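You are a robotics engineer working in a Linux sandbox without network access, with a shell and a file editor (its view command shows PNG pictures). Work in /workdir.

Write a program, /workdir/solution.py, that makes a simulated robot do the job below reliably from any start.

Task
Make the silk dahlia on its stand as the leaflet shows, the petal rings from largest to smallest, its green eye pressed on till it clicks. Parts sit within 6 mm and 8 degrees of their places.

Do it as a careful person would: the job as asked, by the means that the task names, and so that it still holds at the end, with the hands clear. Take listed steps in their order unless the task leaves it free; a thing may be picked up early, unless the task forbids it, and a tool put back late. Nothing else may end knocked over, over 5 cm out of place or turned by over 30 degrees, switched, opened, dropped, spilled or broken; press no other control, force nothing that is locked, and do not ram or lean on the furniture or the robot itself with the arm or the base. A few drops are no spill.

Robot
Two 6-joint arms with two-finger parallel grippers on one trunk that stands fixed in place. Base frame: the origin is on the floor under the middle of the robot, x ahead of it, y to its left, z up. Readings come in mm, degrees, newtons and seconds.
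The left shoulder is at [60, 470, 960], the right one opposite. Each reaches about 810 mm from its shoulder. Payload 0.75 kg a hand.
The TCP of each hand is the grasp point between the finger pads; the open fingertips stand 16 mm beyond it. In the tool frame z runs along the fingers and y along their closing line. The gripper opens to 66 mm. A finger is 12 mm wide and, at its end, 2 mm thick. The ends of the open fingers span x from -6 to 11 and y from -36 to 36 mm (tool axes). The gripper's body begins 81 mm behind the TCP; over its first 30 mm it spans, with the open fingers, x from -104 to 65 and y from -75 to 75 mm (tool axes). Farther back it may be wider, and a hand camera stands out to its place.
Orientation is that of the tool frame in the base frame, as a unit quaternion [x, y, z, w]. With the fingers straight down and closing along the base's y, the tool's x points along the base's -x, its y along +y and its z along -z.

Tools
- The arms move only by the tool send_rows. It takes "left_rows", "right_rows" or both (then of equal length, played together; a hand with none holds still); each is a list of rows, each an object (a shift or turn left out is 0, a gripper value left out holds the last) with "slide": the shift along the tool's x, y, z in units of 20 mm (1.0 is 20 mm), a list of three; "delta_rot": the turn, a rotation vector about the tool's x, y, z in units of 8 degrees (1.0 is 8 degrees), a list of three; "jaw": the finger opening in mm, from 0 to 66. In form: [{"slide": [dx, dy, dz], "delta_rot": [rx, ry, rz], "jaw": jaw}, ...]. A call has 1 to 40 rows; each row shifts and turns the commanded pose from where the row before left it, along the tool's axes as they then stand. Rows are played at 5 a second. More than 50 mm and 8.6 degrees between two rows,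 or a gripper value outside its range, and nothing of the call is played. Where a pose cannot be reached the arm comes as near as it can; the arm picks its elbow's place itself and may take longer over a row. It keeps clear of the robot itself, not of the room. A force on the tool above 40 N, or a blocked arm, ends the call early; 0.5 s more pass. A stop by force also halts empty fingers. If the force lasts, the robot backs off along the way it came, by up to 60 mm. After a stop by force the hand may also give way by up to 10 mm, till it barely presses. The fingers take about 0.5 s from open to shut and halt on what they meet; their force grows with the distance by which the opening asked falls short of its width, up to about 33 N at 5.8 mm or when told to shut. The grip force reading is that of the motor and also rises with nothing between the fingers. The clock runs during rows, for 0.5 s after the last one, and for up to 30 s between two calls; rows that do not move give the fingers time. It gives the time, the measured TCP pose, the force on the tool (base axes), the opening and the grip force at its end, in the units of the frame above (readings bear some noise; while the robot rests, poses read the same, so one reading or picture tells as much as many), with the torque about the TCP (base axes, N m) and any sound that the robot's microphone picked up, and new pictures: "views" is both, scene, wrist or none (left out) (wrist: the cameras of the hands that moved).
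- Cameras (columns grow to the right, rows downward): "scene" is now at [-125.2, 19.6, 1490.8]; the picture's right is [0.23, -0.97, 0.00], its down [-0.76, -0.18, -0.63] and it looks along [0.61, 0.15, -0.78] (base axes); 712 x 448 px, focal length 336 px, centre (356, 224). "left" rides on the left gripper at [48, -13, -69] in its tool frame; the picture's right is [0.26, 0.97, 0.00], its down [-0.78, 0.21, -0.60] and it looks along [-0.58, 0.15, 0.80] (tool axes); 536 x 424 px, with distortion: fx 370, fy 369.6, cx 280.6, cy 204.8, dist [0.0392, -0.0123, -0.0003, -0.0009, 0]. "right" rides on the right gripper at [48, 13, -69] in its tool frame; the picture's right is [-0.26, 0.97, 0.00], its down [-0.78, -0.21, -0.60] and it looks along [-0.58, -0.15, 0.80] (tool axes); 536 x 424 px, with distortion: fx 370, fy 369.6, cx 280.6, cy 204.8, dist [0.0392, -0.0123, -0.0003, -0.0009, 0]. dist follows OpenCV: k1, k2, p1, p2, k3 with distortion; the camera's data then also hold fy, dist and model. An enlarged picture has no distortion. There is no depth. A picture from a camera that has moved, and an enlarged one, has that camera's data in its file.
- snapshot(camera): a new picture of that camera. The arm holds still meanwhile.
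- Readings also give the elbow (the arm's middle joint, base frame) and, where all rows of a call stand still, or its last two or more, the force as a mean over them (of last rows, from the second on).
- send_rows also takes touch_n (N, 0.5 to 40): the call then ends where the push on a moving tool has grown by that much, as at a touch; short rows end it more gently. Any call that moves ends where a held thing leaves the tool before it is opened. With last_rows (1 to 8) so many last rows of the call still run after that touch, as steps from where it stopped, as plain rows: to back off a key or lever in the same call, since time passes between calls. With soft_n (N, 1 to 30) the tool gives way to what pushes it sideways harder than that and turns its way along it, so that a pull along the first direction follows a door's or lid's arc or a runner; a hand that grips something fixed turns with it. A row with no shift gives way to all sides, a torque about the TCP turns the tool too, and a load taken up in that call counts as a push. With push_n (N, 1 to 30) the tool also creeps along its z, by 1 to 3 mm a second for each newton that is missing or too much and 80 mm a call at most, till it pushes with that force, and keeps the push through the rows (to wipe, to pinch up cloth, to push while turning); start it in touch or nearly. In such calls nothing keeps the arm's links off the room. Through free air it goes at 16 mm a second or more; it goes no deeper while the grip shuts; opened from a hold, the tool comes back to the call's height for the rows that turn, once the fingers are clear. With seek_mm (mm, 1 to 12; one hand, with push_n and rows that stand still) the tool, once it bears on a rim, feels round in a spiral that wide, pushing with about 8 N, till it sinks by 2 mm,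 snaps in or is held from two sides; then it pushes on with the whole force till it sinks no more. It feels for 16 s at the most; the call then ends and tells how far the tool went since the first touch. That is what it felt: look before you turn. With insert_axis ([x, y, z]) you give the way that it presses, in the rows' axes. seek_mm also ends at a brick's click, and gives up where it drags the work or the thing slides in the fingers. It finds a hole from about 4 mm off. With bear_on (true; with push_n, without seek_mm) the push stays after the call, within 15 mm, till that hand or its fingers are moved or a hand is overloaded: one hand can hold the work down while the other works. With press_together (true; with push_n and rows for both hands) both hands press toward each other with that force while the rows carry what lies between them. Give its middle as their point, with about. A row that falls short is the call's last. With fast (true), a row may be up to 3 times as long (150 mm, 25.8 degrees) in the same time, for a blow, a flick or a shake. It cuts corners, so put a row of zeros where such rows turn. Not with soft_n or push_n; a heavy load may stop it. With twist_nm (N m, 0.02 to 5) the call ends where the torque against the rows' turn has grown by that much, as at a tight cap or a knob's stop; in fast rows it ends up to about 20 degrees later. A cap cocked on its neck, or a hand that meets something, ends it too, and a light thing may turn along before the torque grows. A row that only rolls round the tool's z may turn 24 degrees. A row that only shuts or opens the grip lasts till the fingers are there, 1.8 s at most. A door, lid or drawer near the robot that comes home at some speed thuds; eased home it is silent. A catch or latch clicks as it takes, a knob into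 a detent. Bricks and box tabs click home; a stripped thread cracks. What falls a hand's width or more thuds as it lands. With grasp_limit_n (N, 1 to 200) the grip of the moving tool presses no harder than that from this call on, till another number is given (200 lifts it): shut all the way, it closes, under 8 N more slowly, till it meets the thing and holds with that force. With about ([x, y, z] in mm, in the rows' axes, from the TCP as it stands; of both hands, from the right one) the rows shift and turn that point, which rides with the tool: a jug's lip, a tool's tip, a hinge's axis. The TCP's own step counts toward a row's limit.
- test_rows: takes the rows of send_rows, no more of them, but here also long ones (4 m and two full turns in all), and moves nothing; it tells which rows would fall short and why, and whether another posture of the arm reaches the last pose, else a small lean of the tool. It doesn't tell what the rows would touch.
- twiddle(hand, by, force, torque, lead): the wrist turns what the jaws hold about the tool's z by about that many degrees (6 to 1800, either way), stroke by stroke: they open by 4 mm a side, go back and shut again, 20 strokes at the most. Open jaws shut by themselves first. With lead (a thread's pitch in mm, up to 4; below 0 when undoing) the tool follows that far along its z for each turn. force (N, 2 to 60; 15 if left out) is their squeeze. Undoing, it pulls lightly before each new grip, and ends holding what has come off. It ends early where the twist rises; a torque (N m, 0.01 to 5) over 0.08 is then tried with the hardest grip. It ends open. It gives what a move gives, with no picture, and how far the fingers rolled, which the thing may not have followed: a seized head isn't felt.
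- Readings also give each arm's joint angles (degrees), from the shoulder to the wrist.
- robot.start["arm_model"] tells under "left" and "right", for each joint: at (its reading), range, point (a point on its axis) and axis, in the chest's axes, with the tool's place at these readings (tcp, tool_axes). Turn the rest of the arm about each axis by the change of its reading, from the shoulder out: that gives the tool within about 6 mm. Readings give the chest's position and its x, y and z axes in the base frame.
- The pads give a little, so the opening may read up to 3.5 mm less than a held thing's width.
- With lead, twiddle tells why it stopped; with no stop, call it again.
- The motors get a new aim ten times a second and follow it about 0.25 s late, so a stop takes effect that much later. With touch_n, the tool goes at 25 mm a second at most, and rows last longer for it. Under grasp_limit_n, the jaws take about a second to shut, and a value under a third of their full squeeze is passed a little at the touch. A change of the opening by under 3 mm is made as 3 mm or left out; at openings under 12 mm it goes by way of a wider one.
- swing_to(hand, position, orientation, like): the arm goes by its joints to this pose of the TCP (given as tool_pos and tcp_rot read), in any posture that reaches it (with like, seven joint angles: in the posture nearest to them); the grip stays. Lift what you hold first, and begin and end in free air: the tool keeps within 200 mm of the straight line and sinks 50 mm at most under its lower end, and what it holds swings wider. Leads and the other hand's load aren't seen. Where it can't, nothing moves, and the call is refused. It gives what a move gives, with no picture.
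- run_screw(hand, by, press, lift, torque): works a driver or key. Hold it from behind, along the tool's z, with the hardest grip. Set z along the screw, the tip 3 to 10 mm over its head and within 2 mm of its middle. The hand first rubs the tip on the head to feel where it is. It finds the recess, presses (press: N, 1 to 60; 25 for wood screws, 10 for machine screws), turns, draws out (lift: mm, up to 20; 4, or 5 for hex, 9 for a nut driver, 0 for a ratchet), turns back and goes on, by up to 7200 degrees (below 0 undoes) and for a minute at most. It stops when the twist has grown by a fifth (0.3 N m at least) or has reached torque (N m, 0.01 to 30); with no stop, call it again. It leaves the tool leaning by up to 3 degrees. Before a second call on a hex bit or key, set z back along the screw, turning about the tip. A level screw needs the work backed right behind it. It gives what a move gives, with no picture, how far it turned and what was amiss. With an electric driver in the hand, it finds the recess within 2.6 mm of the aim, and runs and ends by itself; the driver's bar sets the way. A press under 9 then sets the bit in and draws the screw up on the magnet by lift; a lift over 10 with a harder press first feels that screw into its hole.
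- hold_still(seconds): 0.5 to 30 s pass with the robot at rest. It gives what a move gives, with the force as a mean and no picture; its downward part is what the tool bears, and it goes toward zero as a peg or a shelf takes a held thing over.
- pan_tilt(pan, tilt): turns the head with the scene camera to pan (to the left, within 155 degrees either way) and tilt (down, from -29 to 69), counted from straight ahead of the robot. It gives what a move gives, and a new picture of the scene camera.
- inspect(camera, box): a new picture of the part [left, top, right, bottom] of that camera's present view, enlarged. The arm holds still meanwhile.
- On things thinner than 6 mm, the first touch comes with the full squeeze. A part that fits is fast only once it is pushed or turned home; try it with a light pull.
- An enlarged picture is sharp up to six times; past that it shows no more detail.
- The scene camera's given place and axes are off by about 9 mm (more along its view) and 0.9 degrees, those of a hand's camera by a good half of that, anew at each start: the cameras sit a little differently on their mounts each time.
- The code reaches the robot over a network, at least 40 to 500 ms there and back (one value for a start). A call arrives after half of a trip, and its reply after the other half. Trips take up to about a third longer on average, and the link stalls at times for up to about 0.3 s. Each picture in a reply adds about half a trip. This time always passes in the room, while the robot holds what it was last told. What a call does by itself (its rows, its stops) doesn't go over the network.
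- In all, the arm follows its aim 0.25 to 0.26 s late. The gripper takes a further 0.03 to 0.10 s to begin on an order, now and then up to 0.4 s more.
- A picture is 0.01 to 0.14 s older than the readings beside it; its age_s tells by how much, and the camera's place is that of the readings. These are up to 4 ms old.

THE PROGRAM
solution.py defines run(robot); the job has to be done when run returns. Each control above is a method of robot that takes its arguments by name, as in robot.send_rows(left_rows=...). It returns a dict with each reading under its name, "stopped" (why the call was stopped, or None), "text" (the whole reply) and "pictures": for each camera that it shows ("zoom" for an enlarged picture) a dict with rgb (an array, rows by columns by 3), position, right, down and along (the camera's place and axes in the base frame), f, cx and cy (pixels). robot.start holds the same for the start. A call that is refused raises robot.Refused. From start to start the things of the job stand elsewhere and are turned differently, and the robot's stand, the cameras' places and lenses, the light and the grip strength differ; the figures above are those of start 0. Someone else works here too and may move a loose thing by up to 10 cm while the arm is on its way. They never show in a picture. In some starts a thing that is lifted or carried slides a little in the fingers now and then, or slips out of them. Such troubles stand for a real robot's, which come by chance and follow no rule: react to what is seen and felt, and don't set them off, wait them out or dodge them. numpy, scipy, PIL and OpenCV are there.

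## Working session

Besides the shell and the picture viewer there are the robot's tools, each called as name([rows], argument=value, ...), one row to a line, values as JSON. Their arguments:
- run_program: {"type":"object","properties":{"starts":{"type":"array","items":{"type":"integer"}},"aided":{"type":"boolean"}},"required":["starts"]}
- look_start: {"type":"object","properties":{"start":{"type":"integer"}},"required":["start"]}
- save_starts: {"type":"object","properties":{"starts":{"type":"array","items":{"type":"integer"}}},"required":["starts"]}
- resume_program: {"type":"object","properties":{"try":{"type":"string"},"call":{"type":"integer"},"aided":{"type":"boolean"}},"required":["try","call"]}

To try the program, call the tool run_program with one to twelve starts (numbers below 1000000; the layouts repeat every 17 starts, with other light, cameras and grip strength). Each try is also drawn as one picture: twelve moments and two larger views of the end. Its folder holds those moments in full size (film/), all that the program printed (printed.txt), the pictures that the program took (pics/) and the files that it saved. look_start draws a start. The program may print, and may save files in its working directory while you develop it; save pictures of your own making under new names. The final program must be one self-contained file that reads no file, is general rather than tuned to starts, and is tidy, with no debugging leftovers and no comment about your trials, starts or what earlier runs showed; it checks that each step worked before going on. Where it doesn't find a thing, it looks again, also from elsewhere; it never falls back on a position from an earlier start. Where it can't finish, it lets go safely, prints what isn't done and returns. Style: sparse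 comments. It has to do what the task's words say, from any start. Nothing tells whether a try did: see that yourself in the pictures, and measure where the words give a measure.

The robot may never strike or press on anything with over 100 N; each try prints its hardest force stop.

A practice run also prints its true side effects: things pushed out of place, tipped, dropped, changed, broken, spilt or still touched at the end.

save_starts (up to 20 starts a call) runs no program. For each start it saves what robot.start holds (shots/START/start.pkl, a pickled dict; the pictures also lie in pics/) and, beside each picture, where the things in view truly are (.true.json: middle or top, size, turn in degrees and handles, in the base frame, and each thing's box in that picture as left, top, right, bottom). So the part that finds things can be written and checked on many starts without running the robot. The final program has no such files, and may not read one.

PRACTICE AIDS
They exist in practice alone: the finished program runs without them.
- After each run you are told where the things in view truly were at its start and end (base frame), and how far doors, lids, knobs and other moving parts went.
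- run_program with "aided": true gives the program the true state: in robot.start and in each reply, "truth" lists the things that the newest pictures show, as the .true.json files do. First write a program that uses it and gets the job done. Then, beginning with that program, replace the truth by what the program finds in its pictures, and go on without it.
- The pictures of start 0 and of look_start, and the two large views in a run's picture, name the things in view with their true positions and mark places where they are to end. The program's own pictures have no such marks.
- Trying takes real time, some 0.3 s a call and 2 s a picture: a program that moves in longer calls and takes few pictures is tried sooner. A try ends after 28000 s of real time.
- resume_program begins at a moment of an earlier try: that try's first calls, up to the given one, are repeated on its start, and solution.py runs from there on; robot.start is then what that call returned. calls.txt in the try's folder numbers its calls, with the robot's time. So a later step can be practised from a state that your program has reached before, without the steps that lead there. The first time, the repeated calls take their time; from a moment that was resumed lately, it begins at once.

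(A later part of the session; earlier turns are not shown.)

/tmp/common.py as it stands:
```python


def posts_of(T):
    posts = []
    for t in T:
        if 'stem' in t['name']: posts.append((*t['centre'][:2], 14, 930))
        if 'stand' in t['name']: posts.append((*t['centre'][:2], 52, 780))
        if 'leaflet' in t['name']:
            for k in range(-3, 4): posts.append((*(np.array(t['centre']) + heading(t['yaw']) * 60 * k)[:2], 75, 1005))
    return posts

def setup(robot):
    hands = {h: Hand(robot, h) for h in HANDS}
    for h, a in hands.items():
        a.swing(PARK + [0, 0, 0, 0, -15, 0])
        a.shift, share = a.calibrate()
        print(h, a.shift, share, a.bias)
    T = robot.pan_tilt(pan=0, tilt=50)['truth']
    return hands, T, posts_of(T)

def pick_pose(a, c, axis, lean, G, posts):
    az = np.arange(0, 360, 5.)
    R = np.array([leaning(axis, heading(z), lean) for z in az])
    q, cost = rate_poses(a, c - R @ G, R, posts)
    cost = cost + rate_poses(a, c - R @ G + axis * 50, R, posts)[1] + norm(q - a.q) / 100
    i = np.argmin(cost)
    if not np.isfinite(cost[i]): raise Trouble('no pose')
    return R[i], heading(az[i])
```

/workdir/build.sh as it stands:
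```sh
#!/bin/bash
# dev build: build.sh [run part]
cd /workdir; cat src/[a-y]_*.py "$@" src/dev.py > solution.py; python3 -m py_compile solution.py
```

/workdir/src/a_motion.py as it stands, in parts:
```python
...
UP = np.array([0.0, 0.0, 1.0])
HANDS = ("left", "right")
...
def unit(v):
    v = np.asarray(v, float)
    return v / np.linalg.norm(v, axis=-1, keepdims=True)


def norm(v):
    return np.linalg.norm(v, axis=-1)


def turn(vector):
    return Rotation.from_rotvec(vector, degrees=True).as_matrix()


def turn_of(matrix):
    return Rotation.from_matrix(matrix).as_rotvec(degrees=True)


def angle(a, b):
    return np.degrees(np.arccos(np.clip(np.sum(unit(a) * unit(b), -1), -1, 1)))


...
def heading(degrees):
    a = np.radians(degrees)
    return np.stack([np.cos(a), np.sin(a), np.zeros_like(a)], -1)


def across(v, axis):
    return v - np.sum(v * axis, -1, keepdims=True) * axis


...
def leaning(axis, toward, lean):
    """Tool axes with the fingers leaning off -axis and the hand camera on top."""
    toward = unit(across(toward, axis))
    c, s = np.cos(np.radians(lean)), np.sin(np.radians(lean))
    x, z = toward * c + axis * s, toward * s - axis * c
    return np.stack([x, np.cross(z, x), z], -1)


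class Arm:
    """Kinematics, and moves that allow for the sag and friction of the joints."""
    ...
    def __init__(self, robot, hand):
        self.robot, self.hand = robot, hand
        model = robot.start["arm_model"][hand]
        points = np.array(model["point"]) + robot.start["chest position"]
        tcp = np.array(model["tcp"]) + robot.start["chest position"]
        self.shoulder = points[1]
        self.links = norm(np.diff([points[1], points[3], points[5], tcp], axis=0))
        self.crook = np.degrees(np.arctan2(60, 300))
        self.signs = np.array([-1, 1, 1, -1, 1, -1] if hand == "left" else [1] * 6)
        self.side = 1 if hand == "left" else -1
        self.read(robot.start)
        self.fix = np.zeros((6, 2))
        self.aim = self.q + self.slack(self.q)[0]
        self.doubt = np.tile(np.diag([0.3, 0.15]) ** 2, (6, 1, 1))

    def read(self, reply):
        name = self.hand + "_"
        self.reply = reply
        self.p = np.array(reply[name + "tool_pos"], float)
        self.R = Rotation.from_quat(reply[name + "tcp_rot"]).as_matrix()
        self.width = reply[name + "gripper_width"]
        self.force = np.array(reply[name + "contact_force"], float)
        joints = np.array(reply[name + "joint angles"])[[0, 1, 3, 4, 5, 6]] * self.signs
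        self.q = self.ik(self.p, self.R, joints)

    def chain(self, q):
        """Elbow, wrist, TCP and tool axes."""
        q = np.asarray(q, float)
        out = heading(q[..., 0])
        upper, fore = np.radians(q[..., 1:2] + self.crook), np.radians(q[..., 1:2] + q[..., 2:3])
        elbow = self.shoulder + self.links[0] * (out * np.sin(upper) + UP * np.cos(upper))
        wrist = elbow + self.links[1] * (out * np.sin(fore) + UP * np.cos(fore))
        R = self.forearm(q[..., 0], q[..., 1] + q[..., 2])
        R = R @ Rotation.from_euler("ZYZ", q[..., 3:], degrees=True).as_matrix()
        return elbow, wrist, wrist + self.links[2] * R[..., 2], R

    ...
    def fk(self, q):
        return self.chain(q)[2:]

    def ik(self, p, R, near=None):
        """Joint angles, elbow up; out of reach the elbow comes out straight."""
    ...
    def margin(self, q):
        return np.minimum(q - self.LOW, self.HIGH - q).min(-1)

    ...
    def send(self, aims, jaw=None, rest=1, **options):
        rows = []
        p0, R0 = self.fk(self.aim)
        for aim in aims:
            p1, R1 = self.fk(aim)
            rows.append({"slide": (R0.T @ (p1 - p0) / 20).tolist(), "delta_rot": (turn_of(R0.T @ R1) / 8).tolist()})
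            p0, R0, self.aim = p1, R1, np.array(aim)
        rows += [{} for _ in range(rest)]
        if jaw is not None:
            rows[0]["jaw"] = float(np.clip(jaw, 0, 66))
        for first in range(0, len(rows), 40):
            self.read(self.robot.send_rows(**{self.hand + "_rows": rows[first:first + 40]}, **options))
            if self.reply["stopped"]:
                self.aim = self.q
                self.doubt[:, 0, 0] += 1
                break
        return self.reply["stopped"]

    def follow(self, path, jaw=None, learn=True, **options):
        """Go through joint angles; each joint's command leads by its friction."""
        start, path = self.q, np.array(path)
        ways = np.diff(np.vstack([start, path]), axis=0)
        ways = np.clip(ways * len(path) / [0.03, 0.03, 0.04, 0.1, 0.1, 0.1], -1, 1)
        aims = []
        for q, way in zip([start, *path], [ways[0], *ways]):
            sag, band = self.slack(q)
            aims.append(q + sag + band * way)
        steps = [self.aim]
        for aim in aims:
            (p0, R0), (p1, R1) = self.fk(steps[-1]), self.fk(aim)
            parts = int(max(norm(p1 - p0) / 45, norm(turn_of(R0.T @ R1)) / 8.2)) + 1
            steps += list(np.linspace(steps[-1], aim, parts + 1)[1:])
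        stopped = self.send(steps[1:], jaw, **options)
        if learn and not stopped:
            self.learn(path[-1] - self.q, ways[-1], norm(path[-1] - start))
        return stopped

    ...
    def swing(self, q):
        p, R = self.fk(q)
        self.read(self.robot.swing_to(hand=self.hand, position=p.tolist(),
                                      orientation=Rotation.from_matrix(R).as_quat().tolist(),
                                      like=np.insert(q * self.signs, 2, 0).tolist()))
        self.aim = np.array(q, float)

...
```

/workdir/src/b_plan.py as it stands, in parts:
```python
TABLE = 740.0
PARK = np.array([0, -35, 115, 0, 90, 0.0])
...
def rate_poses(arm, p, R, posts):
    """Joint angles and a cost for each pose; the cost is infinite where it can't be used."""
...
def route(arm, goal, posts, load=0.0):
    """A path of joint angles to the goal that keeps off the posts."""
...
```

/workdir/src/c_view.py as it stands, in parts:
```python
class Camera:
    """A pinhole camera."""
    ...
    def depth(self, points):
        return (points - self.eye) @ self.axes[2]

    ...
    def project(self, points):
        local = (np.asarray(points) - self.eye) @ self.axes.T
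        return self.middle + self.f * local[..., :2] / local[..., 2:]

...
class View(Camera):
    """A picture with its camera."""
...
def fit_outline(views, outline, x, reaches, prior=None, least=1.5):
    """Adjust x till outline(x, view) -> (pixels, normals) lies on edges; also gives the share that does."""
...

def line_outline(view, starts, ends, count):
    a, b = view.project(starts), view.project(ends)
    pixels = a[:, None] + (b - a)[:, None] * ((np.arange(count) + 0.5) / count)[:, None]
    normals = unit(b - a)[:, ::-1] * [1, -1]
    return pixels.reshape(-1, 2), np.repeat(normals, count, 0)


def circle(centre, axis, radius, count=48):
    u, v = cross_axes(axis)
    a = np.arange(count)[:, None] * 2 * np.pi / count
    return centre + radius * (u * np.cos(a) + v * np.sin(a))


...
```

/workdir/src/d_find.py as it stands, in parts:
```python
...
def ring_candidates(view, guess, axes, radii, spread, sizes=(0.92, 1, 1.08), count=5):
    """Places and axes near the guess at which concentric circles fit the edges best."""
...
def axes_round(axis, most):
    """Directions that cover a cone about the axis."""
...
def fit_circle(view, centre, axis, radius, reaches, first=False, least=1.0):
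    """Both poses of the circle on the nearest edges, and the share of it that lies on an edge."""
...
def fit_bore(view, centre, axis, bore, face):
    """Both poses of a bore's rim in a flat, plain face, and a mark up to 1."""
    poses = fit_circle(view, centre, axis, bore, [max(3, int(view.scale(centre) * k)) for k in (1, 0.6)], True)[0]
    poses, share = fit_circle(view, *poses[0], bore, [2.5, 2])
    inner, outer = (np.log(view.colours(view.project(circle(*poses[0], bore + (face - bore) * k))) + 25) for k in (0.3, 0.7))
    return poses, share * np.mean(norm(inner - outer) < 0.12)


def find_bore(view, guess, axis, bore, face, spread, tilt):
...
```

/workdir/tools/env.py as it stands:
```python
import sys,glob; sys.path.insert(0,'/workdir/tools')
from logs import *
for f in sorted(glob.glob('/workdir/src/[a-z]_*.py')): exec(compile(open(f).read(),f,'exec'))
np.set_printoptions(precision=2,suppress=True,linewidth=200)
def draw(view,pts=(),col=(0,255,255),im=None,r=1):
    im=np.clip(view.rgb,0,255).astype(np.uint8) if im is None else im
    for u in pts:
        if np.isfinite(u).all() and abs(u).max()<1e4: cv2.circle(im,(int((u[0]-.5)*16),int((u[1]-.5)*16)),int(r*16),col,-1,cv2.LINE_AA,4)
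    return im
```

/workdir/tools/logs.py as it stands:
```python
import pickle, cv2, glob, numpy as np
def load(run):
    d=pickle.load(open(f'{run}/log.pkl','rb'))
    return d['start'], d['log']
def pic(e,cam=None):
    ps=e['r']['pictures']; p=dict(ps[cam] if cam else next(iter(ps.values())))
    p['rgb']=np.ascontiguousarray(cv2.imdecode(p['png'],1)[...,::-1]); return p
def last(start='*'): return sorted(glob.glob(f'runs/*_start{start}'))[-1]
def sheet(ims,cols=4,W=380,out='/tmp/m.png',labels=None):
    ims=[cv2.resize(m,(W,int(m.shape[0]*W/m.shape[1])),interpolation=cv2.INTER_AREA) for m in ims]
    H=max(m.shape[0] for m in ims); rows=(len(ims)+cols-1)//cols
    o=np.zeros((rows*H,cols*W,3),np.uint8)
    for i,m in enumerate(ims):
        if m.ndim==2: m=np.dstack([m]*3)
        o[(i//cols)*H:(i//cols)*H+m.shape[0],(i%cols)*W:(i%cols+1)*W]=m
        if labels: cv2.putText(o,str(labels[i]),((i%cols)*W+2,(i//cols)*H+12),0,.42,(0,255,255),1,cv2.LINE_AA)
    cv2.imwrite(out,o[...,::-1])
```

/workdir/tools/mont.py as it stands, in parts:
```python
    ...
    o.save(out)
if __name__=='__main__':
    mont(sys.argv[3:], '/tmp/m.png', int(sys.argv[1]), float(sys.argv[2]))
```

run_program(starts=[9,11], aided=true)

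```text
start 9: the program ran to its end; ended at 432 s after 216 calls; force stops 0; side effects: none; picture: runs/016_start9/film.png
truly, at the start (base frame, mm): flower stand middle [457.0, -10.0, 760.0], turned 129.0 degrees; dahlia stem middle [558.0, -321.0, 837.0], turned -91.0 degrees; dahlia leaf collar middle [521.0, -202.0, 757.0], turned -91.0 degrees; dahlia leaf collar middle [588.0, -203.0, 757.0], turned -91.0 degrees; dahlia calyx middle [453.0, -161.0, 754.0], turned -91.0 degrees; petal ring middle [547.0, 394.0, 754.0], turned -87.0 degrees; petal ring middle [397.0, 243.0, 758.0], turned -65.0 degrees; petal ring middle [367.0, 434.0, 760.0], turned -52.0 degrees; petal ring middle [580.0, 260.0, 761.0], turned 171.0 degrees; petal ring middle [336.0, -147.0, 762.0], turned 101.0 degrees; petal ring middle [608.0, -351.0, 760.0], turned -51.0 degrees; stamen crown middle [394.0, -346.0, 755.0], turned -153.0 degrees; flower eye middle [361.0, -231.0, 755.0], turned 22.0 degrees; dahlia trimmings board middle [472.0, -241.0, 757.0], turned -91.0 degrees; dahlia parts board middle [468.0, 334.0, 747.0], turned -87.0 degrees
truly, at the end (base frame, mm): flower stand middle [457.0, -10.0, 760.0], turned 129.0 degrees; dahlia stem middle [558.0, -321.0, 837.0], turned -91.0 degrees; dahlia leaf collar middle [521.0, -202.0, 757.0], turned -91.0 degrees; dahlia leaf collar middle [588.0, -203.0, 757.0], turned -91.0 degrees; dahlia calyx middle [453.0, -161.0, 754.0], turned -91.0 degrees; petal ring middle [547.0, 394.0, 754.0], turned -87.0 degrees; petal ring middle [397.0, 243.0, 758.0], turned -65.0 degrees; petal ring middle [367.0, 434.0, 760.0], turned -52.0 degrees; petal ring middle [580.0, 260.0, 761.0], turned 171.0 degrees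; petal ring middle [336.0, -147.0, 762.0], turned 101.0 degrees; petal ring middle [608.0, -351.0, 760.0], turned -51.0 degrees; stamen crown middle [394.0, -346.0, 755.0], turned -153.0 degrees; flower eye middle [361.0, -231.0, 755.0], turned 22.0 degrees; dahlia parts board middle [468.0, 334.0, 747.0], turned -87.0 degrees
.78  -6.    65.21 -69.99] [ 1.15  2.7  -2.91] [ 0.01 -0.05  1.  ] 1.0 None
petal ring 82.0 [-12.4   55.52  42.14 -22.33  96.08 -15.86] [-0.85  6.58 -8.44] [ 0.02 -0.08  1.  ] 1.0 None
petal ring 82.0 [-24.48  47.76  59.8   -2.34  68.39 -86.94] [ 1.48  3.95 -1.16] [ 0.01 -0.05  1.  ] 1.0 None
petal ring 82.0 [-16.01  51.67  54.36 -20.01  75.41 -73.8 ] [-1.76  5.07 -6.39] [ 0.02 -0.05  1.  ] 1.0 None
petal ring 82.0 [-28.06  31.97  86.04  28.89  41.21 129.18] [ 0.64 -0.53 -1.43] [ 0.   -0.06  1.  ] 1.0 None
petal ring 82.0 [-27.31  50.71  51.21  18.75  77.66 114.31] [1.52 1.58 0.21] [-0.01 -0.07  1.  ] 1.0 None
petal ring 82.0 [-16.21  48.01  63.81  -9.07  61.09 145.34] [-4.53  0.31 -5.74] [ 0.02 -0.06  1.  ] 1.0 None
stamen crown 30.0 [  36.38   10.16  132.09  -52.66   31.86 -113.14] [-6.06  6.02  1.28] [-0.01 -0.07  1.  ] 0.73 None
stamen crown 30.0 [ 16.79  17.7  114.83   7.86  57.29  -0.95] [3.52 2.08 3.89] [ 0.01 -0.01  1.  ] 0.71 None
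stamen crown 30.0 [13.13 28.46 93.17 15.81 84.31 34.72] [2.   1.76 2.95] [ 0.01 -0.01  1.  ] 0.69 None
stamen crown 30.0 [ 15.5   18.   114.44  16.04  47.65 103.05] [-0.49  1.83  4.33] [-0.   -0.03  1.  ] 0.75 None
stamen crown 30.0 [  3.76   4.05 145.3   92.13  25.1   44.51] [-1.46 -5.62  2.79] [ 0.01 -0.05  1.  ] 0.81 None
stamen crown 30.0 [ 22.87   8.9  118.56   8.07  44.16 108.63] [-2.93  4.09  4.59] [-0.   -0.05  1.  ] 0.71 None
stamen crown 30.0 [10.96 23.27 98.83 20.93 77.82 46.39] [0.96 1.27 3.69] [ 0.01 -0.01  1.  ] 0.77 None
stamen crown 30.0 [ 16.35  11.8  112.99  16.73  61.34  51.62] [0.14 1.25 4.25] [ 0.01 -0.02  1.  ] 0.75 None
stamen crown 30.0 [ 37.9   25.16 103.42 -29.66  75.45 -60.48] [-1.94  8.33 -1.03] [-0.05 -0.01  1.  ] 0.73 None
stamen crown 30.0 [ 48.    25.48 106.53 -39.61  80.34 -43.92] [-3.7   8.03 -2.38] [-0.03 -0.04  1.  ] 0.73 None
stamen crown 30.0 [ 8.64 37.46 88.33 18.72 89.35 16.12] [3.58 1.45 1.54] [0.01 0.01 1.  ] 0.73 None
stamen crown 30.0 [ 19.68  18.45 117.76  -5.75  46.56 -81.97] [1.62 5.62 4.18] [-0.02 -0.01  1.  ] 0.73 None
stamen crown 30.0 [  15.58   11.63  121.37   -0.46   38.02 -141.75] [0.97 6.28 5.33] [-0.02 -0.03  1.  ] 0.77 None
stamen crown 30.0 [ 22.41  14.35 122.21 -12.15  43.53 -63.07] [1.68 5.92 4.13] [-0.02 -0.02  1.  ] 0.81 None
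stamen crown 30.0 [ 21.87  23.73 105.31 -10.27  63.06 -96.58] [1.01 7.57 2.84] [-0.03 -0.01  1.  ] 0.77 None
stamen crown 30.0 [  1.76  19.57 107.43  31.19  57.87 126.39] [1.8  3.92 5.86] [ 0.   -0.02  1.  ] 0.85 None
END calls 216 cpu 22

start 11: the program ran to its end; ended at 452 s after 218 calls; force stops 0; side effects: none; picture: runs/016_start11/film.png
truly, at the start (base frame, mm): flower stand middle [474.0, 111.0, 760.0], turned 25.0 degrees; dahlia stem middle [555.0, -268.0, 837.0], turned -87.0 degrees; dahlia leaf collar middle [510.0, -153.0, 757.0], turned -87.0 degrees; dahlia leaf collar middle [592.0, -116.0, 757.0], turned -81.0 degrees; dahlia calyx middle [449.0, -154.0, 754.0], turned -98.0 degrees; petal ring middle [602.0, 438.0, 754.0], turned 14.0 degrees; petal ring middle [392.0, 307.0, 758.0], turned 163.0 degrees; petal ring middle [443.0, 448.0, 760.0], turned 51.0 degrees; petal ring middle [538.0, 287.0, 761.0], turned 74.0 degrees; petal ring middle [316.0, -93.0, 762.0], turned 150.0 degrees; petal ring middle [364.0, -217.0, 760.0], turned 142.0 degrees; stamen crown middle [507.0, -266.0, 755.0], turned -44.0 degrees; flower eye middle [592.0, -307.0, 755.0], turned -112.0 degrees; dahlia trimmings board middle [464.0, -195.0, 757.0], turned -87.0 degrees; dahlia parts board middle [464.0, 335.0, 747.0], turned -96.0 degrees
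truly, at the end (base frame, mm): flower stand middle [474.0, 111.0, 760.0], turned 25.0 degrees; dahlia stem middle [555.0, -268.0, 837.0], turned -87.0 degrees; dahlia leaf collar middle [510.0, -153.0, 757.0], turned -87.0 degrees; dahlia leaf collar middle [592.0, -116.0, 757.0], turned -81.0 degrees; dahlia calyx middle [405.0, -124.0, 754.0], turned -100.0 degrees; petal ring middle [602.0, 438.0, 754.0], turned 14.0 degrees; petal ring middle [392.0, 307.0, 758.0], turned 163.0 degrees; petal ring middle [443.0, 448.0, 760.0], turned 51.0 degrees; petal ring middle [538.0, 287.0, 761.0], turned 74.0 degrees; petal ring middle [316.0, -93.0, 762.0], turned 150.0 degrees; petal ring middle [364.0, -217.0, 760.0], turned 142.0 degrees; stamen crown middle [507.0, -266.0, 755.0], turned -44.0 degrees; dahlia parts board middle [464.0, 335.0, 747.0], turned -96.0 degrees
 None
petal ring 82.0 [-24.4   28.68  94.35  20.46  41.41 119.95] [-5.21  3.3  -4.02] [0.02 0.01 1.  ] 1.0 None
petal ring 82.0 [ -3.99  35.97 101.61 -69.63  43.98 -63.36] [1.9  2.26 0.1 ] [0.03 0.03 1.  ] 1.0 None
petal ring 82.0 [-21.29  37.66  82.    -6.77  56.88 -67.91] [-0.58  3.55 -1.79] [0.03 0.02 1.  ] 1.0 None
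petal ring 82.0 [-10.76  43.3   65.55 -21.66  86.8  -10.19] [ 1.39 -0.67  0.57] [0.03 0.03 1.  ] 1.0 None
petal ring 82.0 [-23.46  47.22  60.28   8.85  86.52  45.66] [-1.42 -1.81 -1.14] [0.03 0.01 1.  ] 1.0 None
petal ring 82.0 [-23.39  37.16  79.6   -3.18  59.17 -85.17] [-1.73  3.98 -1.92] [0.03 0.02 1.  ] 1.0 None
stamen crown 30.0 [  26.16   17.28  111.59  -19.95   23.48 -141.12] [ 7.19 -7.31 -7.35] [ 0.02 -0.03  1.  ] 0.92 None
stamen crown 30.0 [ 36.22  27.27 109.17 -57.91  33.7  -81.51] [  6.44 -17.81  -8.85] [ 0.05 -0.01  1.  ] 1.0 None
stamen crown 30.0 [  35.85   29.05   99.38  -39.11   40.88 -129.85] [  2.77 -11.3  -10.71] [ 0.06 -0.    1.  ] 0.88 None
stamen crown 30.0 [ 44.49  48.41  63.87 -40.49  94.15 -59.42] [-12.44 -16.52 -12.  ] [ 0.11 -0.03  0.99] 0.96 None
stamen crown 30.0 [ 52.9   55.58  64.44 -54.56  99.75 -47.83] [-11.67 -25.07 -11.06] [ 0.12 -0.01  0.99] 0.79 None
stamen crown 30.0 [ 46.2   48.58  77.29 -48.93  81.39 -31.29] [ -7.5  -23.55 -10.83] [ 0.1  -0.01  0.99] 0.92 None
stamen crown 30.0 [  5.06  31.33 109.1   72.69  45.46  54.93] [17.    4.16  6.88] [-0.04 -0.04  1.  ] 0.92 None
stamen crown 30.0 [27.64 32.38 97.52 -3.99 38.77 79.72] [ -2.04  -2.51 -10.69] [ 0.04 -0.03  1.  ] 0.79 None
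stamen crown 30.0 [ 49.23  26.66 110.13 -67.27  59.25 -39.47] [  0.32 -17.84   2.55] [ 0.26 -0.3   0.92] 0.23 None
stamen crown 30.0 [ 24.55  17.88 110.38  14.29  23.58 119.6 ] [ 6.02  1.28 -6.23] [ 0.02 -0.03  1.  ] 0.94 None
stamen crown 30.0 [ 27.14  23.84 106.05 -15.35  39.12 -37.51] [ -0.88 -10.52 -10.64] [ 0.04 -0.02  1.  ] 0.92 None
stamen crown 30.0 [ 37.97  58.84  38.67 -25.08 112.77 -29.28] [-15.36  -7.55 -11.04] [ 0.1  -0.07  0.99] 0.9 None
stamen crown 30.0 [ 39.2   35.17  85.19 -35.18  70.76 -58.5 ] [ -8.22 -15.06 -12.12] [ 0.08 -0.03  1.  ] 0.85 None
stamen crown 30.0 [ 40.93  40.83  83.29 -40.96  69.7  -66.15] [ -4.9  -17.89 -11.28] [ 0.08 -0.02  1.  ] 1.0 None
stamen crown 30.0 [  38.51   23.09  103.69  -47.42   44.03 -104.56] [  0.77 -14.98 -10.47] [ 0.06 -0.01  1.  ] 0.98 None
stamen crown 30.0 [ 40.55  54.    63.18 -34.1   89.05 -21.17] [ -9.92 -16.78 -11.15] [ 0.1  -0.04  0.99] 0.65 None
END calls 218 cpu 22
```

```bash
cd /workdir && cat > /tmp/cal.py <<'E'
exec(open('tools/env.py').read())
class Rb: pass
def feats(q):
    r=np.radians(q); return r
def fit(run,h,model,verbose=False,skip=()):
    st,L=load(run); rb=Rb(); rb.start=st; a=Arm(rb,h)
    D=[d for d in pickle.load(open(run+'/cal.pkl','rb')) if d['hand']==h and d['m']>0.6 and d['t']['name'] not in skip]
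    keys=sorted({(d['t']['name'],d['t']['size'][0]) for d in D}); idx=np.array([keys.index((d['t']['name'],d['t']['size'][0])) for d in D])
    mount=np.array([47.8,-12.64*a.side,-69.45]); lens=np.mean([d['axes']@d['R'] for d in D],0); lens=Rotation.from_matrix(lens).as_matrix()
    # tool pose from the camera's pose
    R=np.array([d['axes'].T@lens for d in D]); P=np.array([d['eye']-r@(mount+d['shift'])+d['bias'] for d,r in zip(D,R)])
    Q=np.array([a.ik(p,r,d['q']) for p,r,d in zip(P,R,D)])
    loc=np.array([r.T@(d['P'][0][0]+d['bias']-p) for p,r,d in zip(P,R,D)]); ax=np.array([r.T@d['P'][0][1] for r,d in zip(R,D)])
    cam=mount+D[0]['shift']; ray=unit(loc-cam)
    el,wr,tcp,_=a.chain(Q)
    def pred(x):
        dq=np.zeros_like(Q); k=0; dR=np.eye(3); dt=np.zeros(3); sc=1; rad=np.radians(Q)
        for m in model:
            if m=='off': dq+=x[k:k+6]; k+=6
            if m=='rot': dR=turn(x[k:k+3]); k+=3
            if m=='tr': dt=x[k:k+3]; k+=3
            if m=='sc': sc=1+x[k]/100; k+=1
            if m=='gain': dq+=x[k:k+6]*(rad-rad.mean(0)); k+=6
            if m=='sin': dq+=x[k:k+6]*np.sin(rad)+x[k+6:k+12]*np.cos(rad); k+=12
            if m=='flex':
                out=heading(Q[:,0]); dq[:,1]+=x[k]*np.sum((wr-a.shoulder)*out,1)/400; dq[:,2]+=x[k+1]*np.sum((wr-el)*out,1)/300
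                dq[:,4]+=x[k+2]*np.einsum('ni,ni->n',np.cross(R[:,:,2],-UP),np.cross(unit(wr-el),R[:,:,2])/np.sin(rad[:,4:5])); dq[:,3]+=x[k+3]*np.einsum('ni,ni->n',np.cross(R[:,:,2],-UP),unit(wr-el)); k+=4
        p,r=a.fk(Q+dq)
        X=p+np.einsum('nij,nj->ni',r,(loc-cam)@dR.T*sc+cam+dt); A=np.einsum('nij,nj->ni',r,ax@dR.T)
        return X,A,r,k
    n=pred(np.zeros(60))[3]
    def raw(x):
        X,A,r,_=pred(x); C=np.array([np.median(X[idx==i],0) if 0 else X[idx==i].mean(0) for i in range(len(keys))])
        e=np.einsum('nji,nj->ni',r,X-C[idx]); d=np.sum(e*ray,1)
        return e-ray*d[:,None],d,np.degrees(A[:,:2]),C
    def res(x):
        lat,d,A,C=raw(x); return np.r_[lat.ravel()/0.3,d/0.7,A.ravel()/1.0,x/5]
    x=least_squares(res,np.zeros(n),loss='soft_l1').x if n else np.zeros(0)
    lat,d,A,C=raw(x)
    print(run[-7:],h,'+'.join(model),'lat %.2f depth %.2f axis %.2f'%(np.sqrt((norm(lat)**2).mean()),d.std(),np.median(norm(A))),x if verbose else '',[ (C[i]-D[list(idx).index(i)]['t']['centre']).round(1).tolist() for i in range(len(keys))] if verbose else '')
if __name__=='__main__':
  for run in ('runs/016_start9','runs/016_start11'):
    for h in HANDS:
        for model in ([],['off'],['off','rot','tr','sc'],['off','rot','tr','sc','flex'],['off','rot','tr','sc','gain'],['off','rot','tr','sc','sin'],['off','rot','tr','sc','sin','flex']):
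            fit(run,h,model,len(model) in (1,5),skip=('dahlia calyx',) if '11' in run else ())
E
python3 /tmp/cal.py; grep calyx runs/016_start11/printed.txt | head -5
```

```text
_start9 left  lat 6.56 depth 3.95 axis 2.99  
_start9 left off lat 1.92 depth 0.49 axis 1.37 [ 0.55  0.9  -1.03 -3.59  0.16  0.79] [[-1.5, -6.7, -5.2], [1.0, -6.1, -0.8]]
_start9 left off+rot+tr+sc lat 0.20 depth 0.20 axis 0.67  
_start9 left off+rot+tr+sc+flex lat 0.18 depth 0.17 axis 0.66 [ 0.24 -0.9   0.6  -3.5  -0.95  1.04 -0.27 -0.09  0.38  2.65 -0.22  2.35  0.38  0.23 -0.31 -0.13 -0.16] [[-0.2, -10.1, 0.7], [-0.8, -7.5, 2.6]]
_start9 left off+rot+tr+sc+gain lat 0.18 depth 0.17 axis 0.64 [ 0.26 -0.41  0.09 -3.5  -0.94  0.87 -0.22 -0.06  0.5   2.91 -0.14  2.47  0.89  0.07  0.37  0.36  0.11  0.14 -0.03] [[1.1, -10.4, -0.8], [-0.3, -7.8, 0.9]]
_start9 left off+rot+tr+sc+sin lat 0.17 depth 0.18 axis 0.64 [ 0.25 -0.24 -0.02 -3.52 -0.94  0.91 -0.24 -0.08  0.5   2.95 -0.16  2.38  0.88 -0.01  0.23  0.11  0.12  0.13 -0.2   0.12 -0.32 -0.38  0.03 -0.14  0.04] [[1.4, -9.5, -1.0], [0.1, -7.2, 0.8]]
_start9 left off+rot+tr+sc+sin+flex lat 0.16 depth 0.17 axis 0.64  
_start9 right  lat 4.11 depth 1.76 axis 2.48  
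_start9 right off lat 1.69 depth 0.26 axis 1.48 [ 0.46  1.27 -0.11 -1.28  1.19 -3.18] [[-7.8, -2.1, -1.2], [-7.4, -0.6, -3.9]]
_start9 right off+rot+tr+sc lat 0.17 depth 0.18 axis 0.44  
_start9 right off+rot+tr+sc+flex lat 0.16 depth 0.17 axis 0.42 [-0.05 -0.26  0.49 -1.34  0.78 -2.38 -0.14 -0.55 -0.84  3.84 -0.71  1.34  0.56  0.11 -0.06 -0.15 -0.14] [[-2.2, -3.4, 7.4], [-4.0, -3.0, 1.7]]
_start9 right off+rot+tr+sc+gain lat 0.16 depth 0.19 axis 0.41 [-0.09 -0.04  0.5  -1.33  0.68 -2.42 -0.14 -0.49 -0.82  3.64 -0.72  2.57  0.47  0.06 -0.03 -0.03 -0.1  -0.09  0.01] [[-2.3, -3.7, 5.2], [-4.3, -3.4, -0.4]]
_start9 right off+rot+tr+sc+sin lat 0.16 depth 0.18 axis 0.42 [-0.08 -0.34  0.64 -1.3   0.72 -2.38 -0.15 -0.49 -0.82  3.62 -0.74  2.58  0.45  0.08  0.12 -0.07 -0.1  -0.08 -0.03 -0.05  0.21  0.04 -0.04  0.05  0.02] [[-2.6, -3.8, 5.4], [-4.6, -3.5, -0.2]]
_start9 right off+rot+tr+sc+sin+flex lat 0.14 depth 0.17 axis 0.40  
start11 left  lat 3.43 depth 2.02 axis 2.28  
start11 left off lat 1.94 depth 0.75 axis 2.31 [ 1.33  3.14 -2.3   1.15  0.2  -0.45] [[6.4, 16.0, -17.6], [7.3, 10.7, -8.9]]
start11 left off+rot+tr+sc lat 0.17 depth 0.22 axis 1.61  
start11 left off+rot+tr+sc+flex lat 0.17 depth 0.18 axis 1.67 [-1.5   2.31 -1.05  1.25 -1.18  0.26  0.11 -0.03 -0.12  3.06  0.21  1.42  0.53 -0.29  0.2   0.1   0.19] [[-2.1, -8.0, -15.1], [-1.7, -4.8, -8.6]]
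start11 left off+rot+tr+sc+gain lat 0.17 depth 0.19 axis 1.66 [-1.53  1.78 -0.78  1.25 -1.1   0.25  0.09 -0.11 -0.11  3.16  0.19  1.35  0.54  0.13 -0.08 -0.01 -0.05  0.03  0.02] [[-2.4, -8.0, -13.8], [-2.1, -4.8, -7.2]]
start11 left off+rot+tr+sc+sin lat 0.15 depth 0.21 axis 1.67 [-1.43  2.2  -1.22  1.22 -1.12  0.15  0.18 -0.14 -0.25  3.27  0.12  1.    0.74  0.26 -0.17  0.16 -0.    0.16 -0.2  -0.44 -0.13 -0.13  0.09 -0.05  0.23] [[-2.8, -11.7, -14.2], [-2.4, -7.4, -7.7]]
start11 left off+rot+tr+sc+sin+flex lat 0.14 depth 0.21 axis 1.64  
start11 right  lat 12.38 depth 3.11 axis 3.48  
start11 right off lat 3.75 depth 1.26 axis 3.90 [-2.63 -8.47  4.03 -4.06 -3.04 -1.62] [[24.2, -32.1, 46.3]]
start11 right off+rot+tr+sc lat 0.10 depth 0.15 axis 0.45  
start11 right off+rot+tr+sc+flex lat 0.09 depth 0.14 axis 0.50 [  0.04   0.08  -0.04  -4.33  -0.52   3.1   -0.17   0.02   1.    -4.     1.48 -11.42   0.61   0.05  -0.19   0.06  -0.07] [[7.1, -13.1, 1.7]]
start11 right off+rot+tr+sc+gain lat 0.09 depth 0.13 axis 0.52 [  0.05   0.36  -0.42  -4.37  -0.55   3.08  -0.2    0.06   1.01  -4.16   1.39 -11.38   0.55  -0.08  -0.03   0.08   0.08  -0.05  -0.04] [[7.9, -12.6, 0.9]]
start11 right off+rot+tr+sc+sin lat 0.08 depth 0.14 axis 0.48 [  0.04  -0.29  -0.28  -4.23  -0.46   3.16  -0.2    0.     0.99  -3.92   1.48 -10.71   0.91   0.51   0.47   0.03  -0.    -0.04  -0.06   0.47   0.23  -0.2   -0.24   0.04  -0.06] [[5.4, -8.3, 0.9]]
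start11 right off+rot+tr+sc+sin+flex lat 0.08 depth 0.15 axis 0.45  
dahlia calyx 48.0 [  40.73   34.28   85.03  -12.05   53.85 -117.12] [ 1.69 -5.45 -2.96] [ 0.04 -0.03  1.  ] 1.0 None
dahlia calyx 48.0 [  47.38   24.07  107.98  -45.93   29.03 -109.24] [  8.9  -11.88  -3.49] [0.04 0.   1.  ] 1.0 None
dahlia calyx 48.0 [40.54 43.55 68.04  4.44 76.8  60.61] [-10.57   2.24  -3.  ] [ 0.07 -0.05  1.  ] 1.0 None
dahlia calyx 48.0 [ 33.07  32.03  80.52  21.29  60.49 102.49] [-2.21 11.22  3.03] [ 0.03 -0.06  1.  ] 1.0 None
dahlia calyx 48.0 [ 52.96  43.28  64.84 -17.43  72.43 138.75] [-6.33 -3.03 -9.94] [ 0.08 -0.02  1.  ] 1.0 None
```

```bash
cd /workdir
python3 - <<'E'
s=open('src/a_motion.py').read()
s=s.replace("""        self.read(robot.start)
        self.fix""","""        self.zero, self.bias = np.zeros(6), np.zeros(3)
        self.read(robot.start)
        self.fix""")
a=s.index("        self.p = np.array(reply[name"); b=s.index("    def chain(")
s=s[:a]+'''        self.width = reply[name + "gripper_width"]
        self.force = np.array(reply[name + "contact_force"], float)
        self.motors = np.array(reply[name + "joint angles"])[[0, 1, 3, 4, 5, 6]] * self.signs
        self.told = np.array(reply[name + "tool_pos"], float), Rotation.from_quat(reply[name + "tcp_rot"]).as_matrix()
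        self.locate(self.told[0] + self.bias, self.told[1])

    def locate(self, p, R):
        """The true pose from one that the motors give."""
        self.motors = self.ik(p, R, self.motors)
        self.q = self.motors + self.zero
        self.p, self.R = self.fk(self.q)

'''+s[b:]
s=s.replace("""        p0, R0 = self.fk(self.aim)
        for aim in aims:
            p1, R1 = self.fk(aim)
""","""        p0, R0 = self.fk(self.aim - self.zero)
        for aim in aims:
            p1, R1 = self.fk(aim - self.zero)
""")
s=s.replace("""            (p0, R0), (p1, R1) = self.fk(steps[-1]), self.fk(aim)
            parts = int(max(norm(p1 - p0) / 45, norm(turn_of(R0.T @ R1)) / 8.2)) + 1""","""            (p0, R0), (p1, R1) = self.fk(steps[-1] - self.zero), self.fk(aim - self.zero)
            parts = int(max(norm(p1 - p0) / 45, norm(turn_of(R0.T @ R1)) / 8.2, np.abs(aim - steps[-1]).max() / 12)) + 1""")
s=s.replace("""        p, R = self.fk(q)
        self.read(self.robot.swing_to(""","""        p, R = self.fk(q - self.zero)
        self.read(self.robot.swing_to(""")
s=s.replace("return np.minimum(q - self.LOW, self.HIGH - q).min(-1)","return np.minimum(q - self.zero - self.LOW, self.HIGH - q + self.zero).min(-1)")
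open('src/a_motion.py','w').write(s)
E
cat > src/e_hand.py <<'E'


def finger_corners(width, side):
    """One finger, from the middle of the fingertips: its end, and a section 18 mm farther back."""
    y = width / 2 + 0.05
    corners = [(5, y, 0), (-5, y, 0), (-5, y + 1.6, 0), (5, y + 1.6, 0),
               (7.9, y + 2.05, -18), (-11.9, y + 2.05, -18), (-11.9, y + 10.85, -18), (7.9, y + 10.85, -18)]
    return np.array(corners) * [1, side, 1]


def hull_lines(view, corners, closed):
    """The edges of a convex shape's outline, without those between corners from `closed` on."""
    hull = cv2.convexHull(view.project(corners).astype(np.float32), returnPoints=False).ravel()
    return np.array([corners[[a, b]] for a, b in zip(hull, np.roll(hull, -1)) if min(a, b) < closed])


class Hand(Arm):
    """An arm with its camera."""

    def __init__(self, robot, hand):
        super().__init__(robot, hand)
        first = View(robot.start["pictures"][hand])
        self.lens = first.f, first.middle, first.size
        self.mount = np.array([47.8, -12.64 * self.side, -69.45]), Rotation.from_matrix(first.axes @ self.R).as_matrix()
        self.seat = self.mount
        self.bias = first.eye - self.p - self.R @ self.mount[0]
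        self.tip = np.array([3.0, 0.0, 17.0])
        self.sightings = []

    def camera(self):
        return Camera(self.p + self.R @ self.seat[0], self.seat[1] @ self.R.T, *self.lens)

    def look(self, points, border=0.0):
        box = self.camera().box(points, border)
        view = View(self.robot.inspect(camera=self.hand, box=box)["pictures"]["zoom"])
        R = Rotation.from_matrix(view.axes.T @ self.mount[1]).as_matrix()
        view.bias = view.eye - R @ self.mount[0] - self.told[0]
        self.locate(view.eye - R @ self.mount[0], R)
        camera = self.camera()
        view.eye, view.axes, view.p, view.R = camera.eye, camera.axes, self.p, self.R
        return view

    def adjust(self, x):
        """Take on joint offsets, and a shift and turn of the camera on its mount."""
        self.aim = self.aim + x[:6] - self.zero
        self.zero, self.seat = x[:6], (self.mount[0] + x[6:9], self.mount[1] @ turn(x[9:12]))
        self.locate(*self.fk(self.motors))

    def find_fingertips(self):
        views = []
        for jaw in (60, 16):
            self.send([], jaw, rest=4)
            corners = [finger_corners(jaw, side) @ self.R.T + self.p for side in (-1, 1)]
            view = self.look(np.vstack([c[:4] for c in corners]) + self.R @ self.tip, 10)
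            corners = [finger_corners(jaw, side) @ view.R.T + view.p for side in (-1, 1)]
            view.lines = np.vstack([hull_lines(view, c + view.R @ self.tip, 4) for c in corners])
            views.append(view)
        x, share = fit_outline(views, lambda x, view: line_outline(view, view.lines + view.R @ x, 12), np.zeros(3), (20, 12, 6, 3, 2))
        print('tip', self.hand, self.tip + x, share)
        if share > 0.4 and norm(x) < 5:
            self.tip = self.tip + x


def fit_errors(hands):
    """Fit the arms' errors to their sightings of level circles at the stand's height; gives the last one's place."""
    hands = [hand for hand in hands if hand.sightings]
    tables = [[np.array(column) for column in zip(*hand.sightings)] for hand in hands]
    count = max(table[0].max() for table in tables) + 1
    spread = np.array([0.7, 0.7, 0.7, 3, 2, 3, 4, 4, 5, 0.6, 0.6, 0.6, 1.5])

    def errors(x):
        places, found = x[:3 * count].reshape(-1, 3), []
        for hand, (index, motors, point, axis), y in zip(hands, tables, x[3 * count:].reshape(-1, 13)):
            p, R = hand.fk(motors + y[:6])
            axes = hand.mount[1] @ turn(y[9:12]) @ np.swapaxes(R, 1, 2)
            miss = np.einsum("nij,nj->ni", axes, places[index] - p - R @ (hand.mount[0] + y[6:9])) - point * (1 + y[12] / 100)
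            deep = np.sum(miss * unit(point), 1)
            tilt = np.degrees(np.abs(np.sum(axes[..., 2] * unit(point), 1) - np.sum(axis * unit(point), 1)))
            found += [across(miss, unit(point)).ravel() / 0.2, deep / (norm(point) / 150) ** 2, tilt / 0.4, y / spread]
        return np.concatenate([*found, (places[:, 2] - TABLE - 40) / 1.5])

    start = np.r_[np.tile([450, 0, TABLE + 40], count), np.zeros(13 * len(hands))]
    x = least_squares(errors, least_squares(errors, start).x, loss="soft_l1").x
    for hand, y in zip(hands, x[3 * count:].reshape(-1, 13)):
        hand.adjust(y)
    print('fit', x, 'rms %.2f' % np.sqrt(np.mean(errors(x) ** 2)))
    return x[3 * count - 3:3 * count]


def viewing_poses(hand, target, posts, count):
    """Unlike postures from which the hand's camera sees the target."""
    rng = np.random.default_rng(0)
    R = np.array([leaning(UP, heading(rng.uniform(0, 360)), rng.uniform(0, 50)) for _ in range(1500)])
    R = turn(rng.normal(0, 6, (len(R), 3))) @ R
    ray = unit(unit(hand.tip - hand.seat[0]) + rng.uniform(-0.1, 0.1, (len(R), 3)) + [0.12, 0, 0.08])
    p = target - np.einsum("nij,nj->ni", R, hand.seat[0] + ray * rng.uniform(145, 240, (len(R), 1)))
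    q, cost = rate_poses(hand, p, R, posts)
    q = q[(cost < 2.5) & (np.einsum("nj,nj->n", R[:, 2], ray) < -0.78)]
    weighted = q * [3, 2, 1.5, 1.5, 1.5, 0.5]
    chosen = [np.argmin(norm(weighted - np.median(weighted, 0)))]
    while len(chosen) < count:
        chosen.append(np.argmax(norm(weighted[:, None] - weighted[chosen]).min(1)))
    order = [chosen.pop(0)]
    while chosen:
        order.append(chosen.pop(np.argmin(norm(q[chosen] - q[order[-1]]))))
    return q[order]
E
python3 - <<'E'
s=open('/workdir/src/c_view.py').read()
s=s.replace("""def line_outline(view, starts, ends, count):
    a, b = view.project(starts), view.project(ends)""","""def line_outline(view, lines, count):
    a, b = view.project(lines[:, 0]), view.project(lines[:, 1])""")
open('/workdir/src/c_view.py','w').write(s)
E
cat > /tmp/a.py <<'E'
exec(open('tools/env.py').read())
ims=[];lab=[]
for run in ('runs/013_start1','runs/013_start13','runs/013_start4','runs/013_start14'):
  st,L=load(run)
  for e in L:
    t=e['tag']
    if t and isinstance(t[0],dict) and t[3]=='zoom' and e['call']=='inspect' and 'stand' in t[0]['name']:
        v=View(pic(e)); c=np.array(t[0]['centre']); c[2]=780
        best=None
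        for ce,ax,sc in ring_candidates(v,c,axes_round(UP,14),(4.7,),35):
            P,m=fit_bore(v,ce,ax,4.7,9)
            if best is None or m>best[1]: best=P,m
        P,m=best; ce,ax=max(P,key=lambda p:p[1][2]); print(t[1],ce-c,angle(ax,UP),m)
        im=draw(v,v.project(circle(ce,ax,4.7,24)),r=.5); u=v.project(ce); h=v.f/v.depth(ce)*8
        ims.append(cv2.getRectSubPix(im,(int(2*h),int(2*h)),tuple(map(float,u)))); lab.append('%.2f'%m)
sheet(ims,8,190,labels=lab)
E
python3 /tmp/a.py
```

```text
0 [ -8.58   5.44 -11.61] 3.308543566849094 0.8333333333333334
1 [-9.6   4.73 -6.18] 1.291400880903582 0.8854166666666666
2 [-5.83  5.85 -3.73] 0.2903322131363344 1.0
0 [-6.08  0.59  4.92] 2.7530727337612633 0.9166666666666666
1 [ -6.53  -7.1  -12.26] 19.38095232781266 0.4722222222222222
2 [-0.7  -1.54  6.01] 19.501682361671175 0.5412326388888888
0 [-3.11 -3.18 -3.44] 3.521038284491999 0.9895833333333334
1 [-3.05 -0.51 -1.43] 10.975481676550427 0.7395833333333334
2 [-2.67 -1.39  2.63] 1.8774578755969915 1.0
0 [ -2.68  -4.86 -25.27] 26.936466629014372 0.6686197916666666
1 [  1.02 -13.61 -18.89] 12.502491114008118 0.546875
2 [ -0.57  -3.9  -11.02] 1.2828221461253075 1.0
0 [-13.76  -3.5  -31.79] 25.660813651337815 0.5859375
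1 [ -5.64   8.58 -17.64] 10.869428244798105 0.78125
2 [-6.75 -0.81 -8.51] 1.0787959774951845 1.0
0 [-12.89   0.49 -39.72] 27.155285110346973 0.66796875
1 [ -9.4   -5.45 -21.81] 14.710574268505482 0.65625
2 [ -5.54  -0.3  -15.85] 1.8989747289322396 0.875
0 [-2.88 -9.22 -8.  ] 23.32715341365484 0.6684027777777778
1 [-5.43 -6.03 -2.14] 3.9600610227350006 0.9479166666666666
2 [-0.64 -5.18  3.67] 5.178751640689392 1.0
0 [ -8.4   -0.89 -20.09] 21.614077187329507 0.6944444444444445
1 [-6.5  -2.98 -6.52] 0.7412768020618338 1.0
2 [-7.69  2.38 -6.81] 0.24771944649657687 1.0
```

View /tmp/m.png

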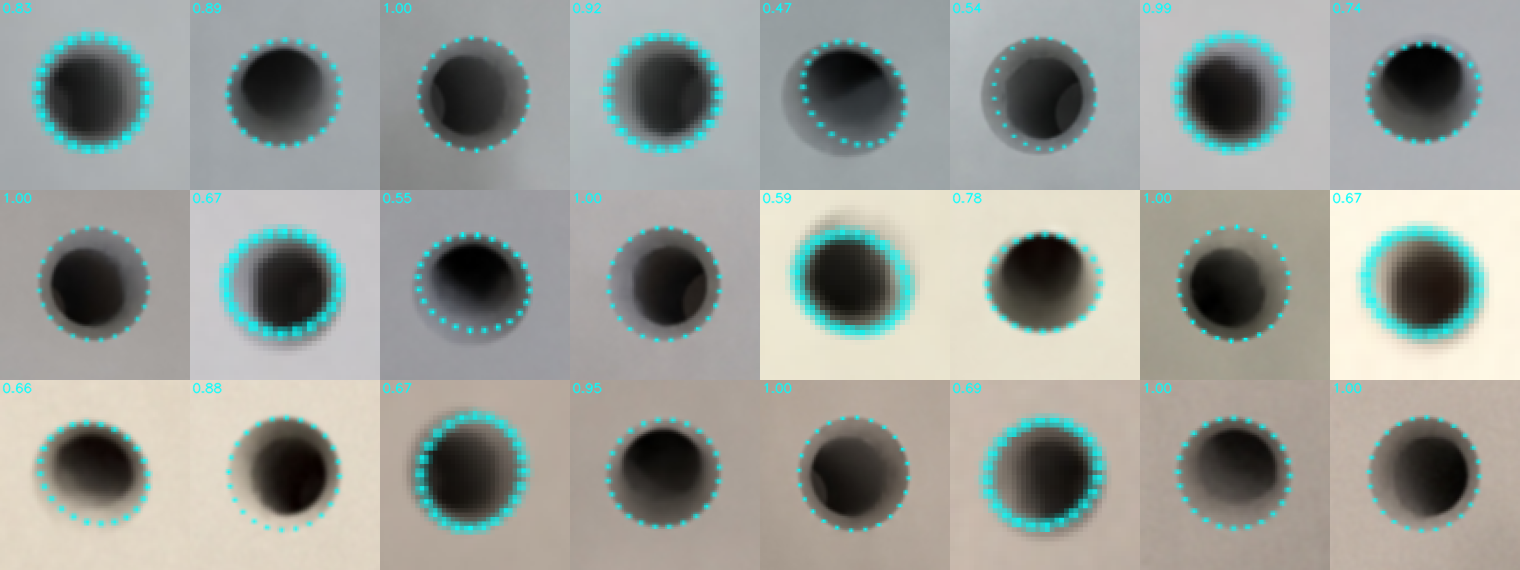

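```bash
cd /workdir && python3 - <<'E'
s=open('src/e_hand.py').read()
a=s.index("    def adjust(self"); b=s.index("    def find_fingertips")
s=s[:a]+'''    def note(self, view, target, point):
        self.sightings.append((target, self.motors, view.axes @ (point - view.eye)))

    def fit_errors(self):
        """Fit joint offsets and the camera's seat to the sightings of resting things; gives the last one's place."""
        target, motors, point = (np.array(column) for column in zip(*self.sightings))
        target = np.unique(target, return_inverse=True)[1]
        spread = np.array([0.01, 0.5, 0.5, 3, 2, 3, 4, 4, 5, 0.6, 0.6, 0.6, 1])
        ray, far = unit(point), norm(point) / 150

        def places(x):
            p, R = self.fk(motors + x[:6])
            axes = R @ (self.mount[1] @ turn(x[9:12])).T
            seen = p + R @ (self.mount[0] + x[6:9]) + np.einsum("nij,nj->ni", axes, point * (1 + x[12] / 100 * far[:, None]))
            return seen, axes

        def errors(x):
            seen, axes = places(x)
            miss = np.einsum("nji,nj->ni", axes, seen - x[13:].reshape(-1, 3)[target])
            return np.r_[across(miss, ray).ravel() / 0.2, np.sum(miss * ray, 1) / (0.5 * far ** 2), x[:13] / spread]

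        x = np.r_[np.zeros(13), places(np.zeros(13))[0][np.unique(target, return_index=True)[1]].ravel()]
        x = least_squares(errors, least_squares(errors, x).x, loss="soft_l1").x
        self.aim = self.aim + x[:6] - self.zero
        self.zero, self.seat = x[:6], (self.mount[0] + x[6:9], self.mount[1] @ turn(x[9:12]))
        self.locate(*self.fk(self.motors))
        print('fit', len(target), x, 'rms %.2f' % np.sqrt(np.mean(errors(x)[:-13] ** 2)))
        return x[13:].reshape(-1, 3)[target[-1]]

'''+s[b:]
a=s.index("def fit_errors(hands)"); b=s.index("def viewing_poses")
s=s[:a]+s[b:]
s=s.replace("rng.uniform(145, 240,","rng.uniform(135, 210,")
open('src/e_hand.py','w').write(s)
s=open('/tmp/common.py').read()
a=s.index("def setup"); b=s.index("def pick_pose")
s=s[:a]+'''def setup(robot, which=HANDS):
    hands = {h: Hand(robot, h) for h in HANDS}
    for h, a in hands.items():
        a.swing(PARK)
    T = robot.pan_tilt(pan=0, tilt=50)['truth']
    posts = posts_of(T)
    for h in which:
        a = hands[h]
        t = min((t for t in T if ('ring' in t['name'] or 'calyx' in t['name']) and t['tilt'] < 20), key=lambda t: abs(norm(np.array(t['centre'][:2]) - a.shoulder[:2]) - 470))
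        c = np.array(t['centre']); c[2] = 757; biases = []
        for k, q in enumerate(viewing_poses(a, c, posts, 10)):
            a.follow(route(a, q, posts), jaw=60, rest=3)
            P, m = find_bore(a.look(c, 35), c, UP, 3.0, 6.4, 35, 30); c1 = P[0][0]
            v = a.look(c1); P, m = find_bore(v, c1, P[0][1], 3.0, 6.4, 6, 14)
            print(P[0][0] - c, m, v.bias); biases.append(v.bias)
            if m > 0.6: a.note(v, 0, P[0][0]); c = a.fit_errors()
        a.bias = np.median(biases, 0); print(c - t['centre'])
        a.follow(route(a, PARK + [0, 0, 0, 0, -15, 0], posts))
        a.find_fingertips()
    return hands, T, posts

'''+s[b:]
open('/tmp/common.py','w').write(s)
E
cat > /tmp/exp4.py <<'E'

def run(robot):
    hands, T, posts = setup(robot)
    a = hands['right']
    t = [t for t in T if 'stem' in t['name']][0]
    robot.tag = 'stem'
    tip = np.array([*t['centre'][:2], 926.])
    az = np.degrees(np.arctan2(*(tip - a.shoulder)[1::-1]))
    for z, lean, roll in ((926, 50, 180), (926, 30, 20), (926, 15, 20), (926, 45, 20), (800, 25, 180)):
        c = np.array([*tip[:2], z])
        R = leaning(UP, heading(az + (20 if roll == 20 else 0)), lean)
        if roll == 180: R = R @ turn([0, 0, 180])
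        p = c - R @ (a.seat[0] + unit(a.tip - a.seat[0]) * (125 if z > 900 else 170))
        a.follow(route(a, a.ik(p, R), posts), jaw=60, rest=3)
        a.look(c, 30)
        v = a.look(c, 8 if z > 900 else 25)
        if roll == 20:
            for ce, ax, sc in ring_candidates(v, c, [UP], (1.1,), 14, count=2):
                P, m = fit_circle(v, ce, ax, 1.1, [4, 2]); print(ce, sc, P[0][0], m)
    a.follow(route(a, PARK, posts))
    t = [t for t in T if 'eye' in t['name']][0]
    robot.tag = 'eye'
    c = np.array(t['centre']); az = np.degrees(np.arctan2(*(c - a.shoulder)[1::-1]))
    for lean in (45, 20):
        R = leaning(UP, heading(az), lean) @ turn([0, 0, 180])
        p = c - R @ (a.seat[0] + unit(a.tip - a.seat[0]) * 170)
        a.follow(route(a, a.ik(p, R), posts), jaw=60, rest=3)
        a.look(c, 18)
    a.follow(route(a, PARK, posts))
E
./build.sh /tmp/common.py /tmp/exp4.py
```

```text
(no output)
```

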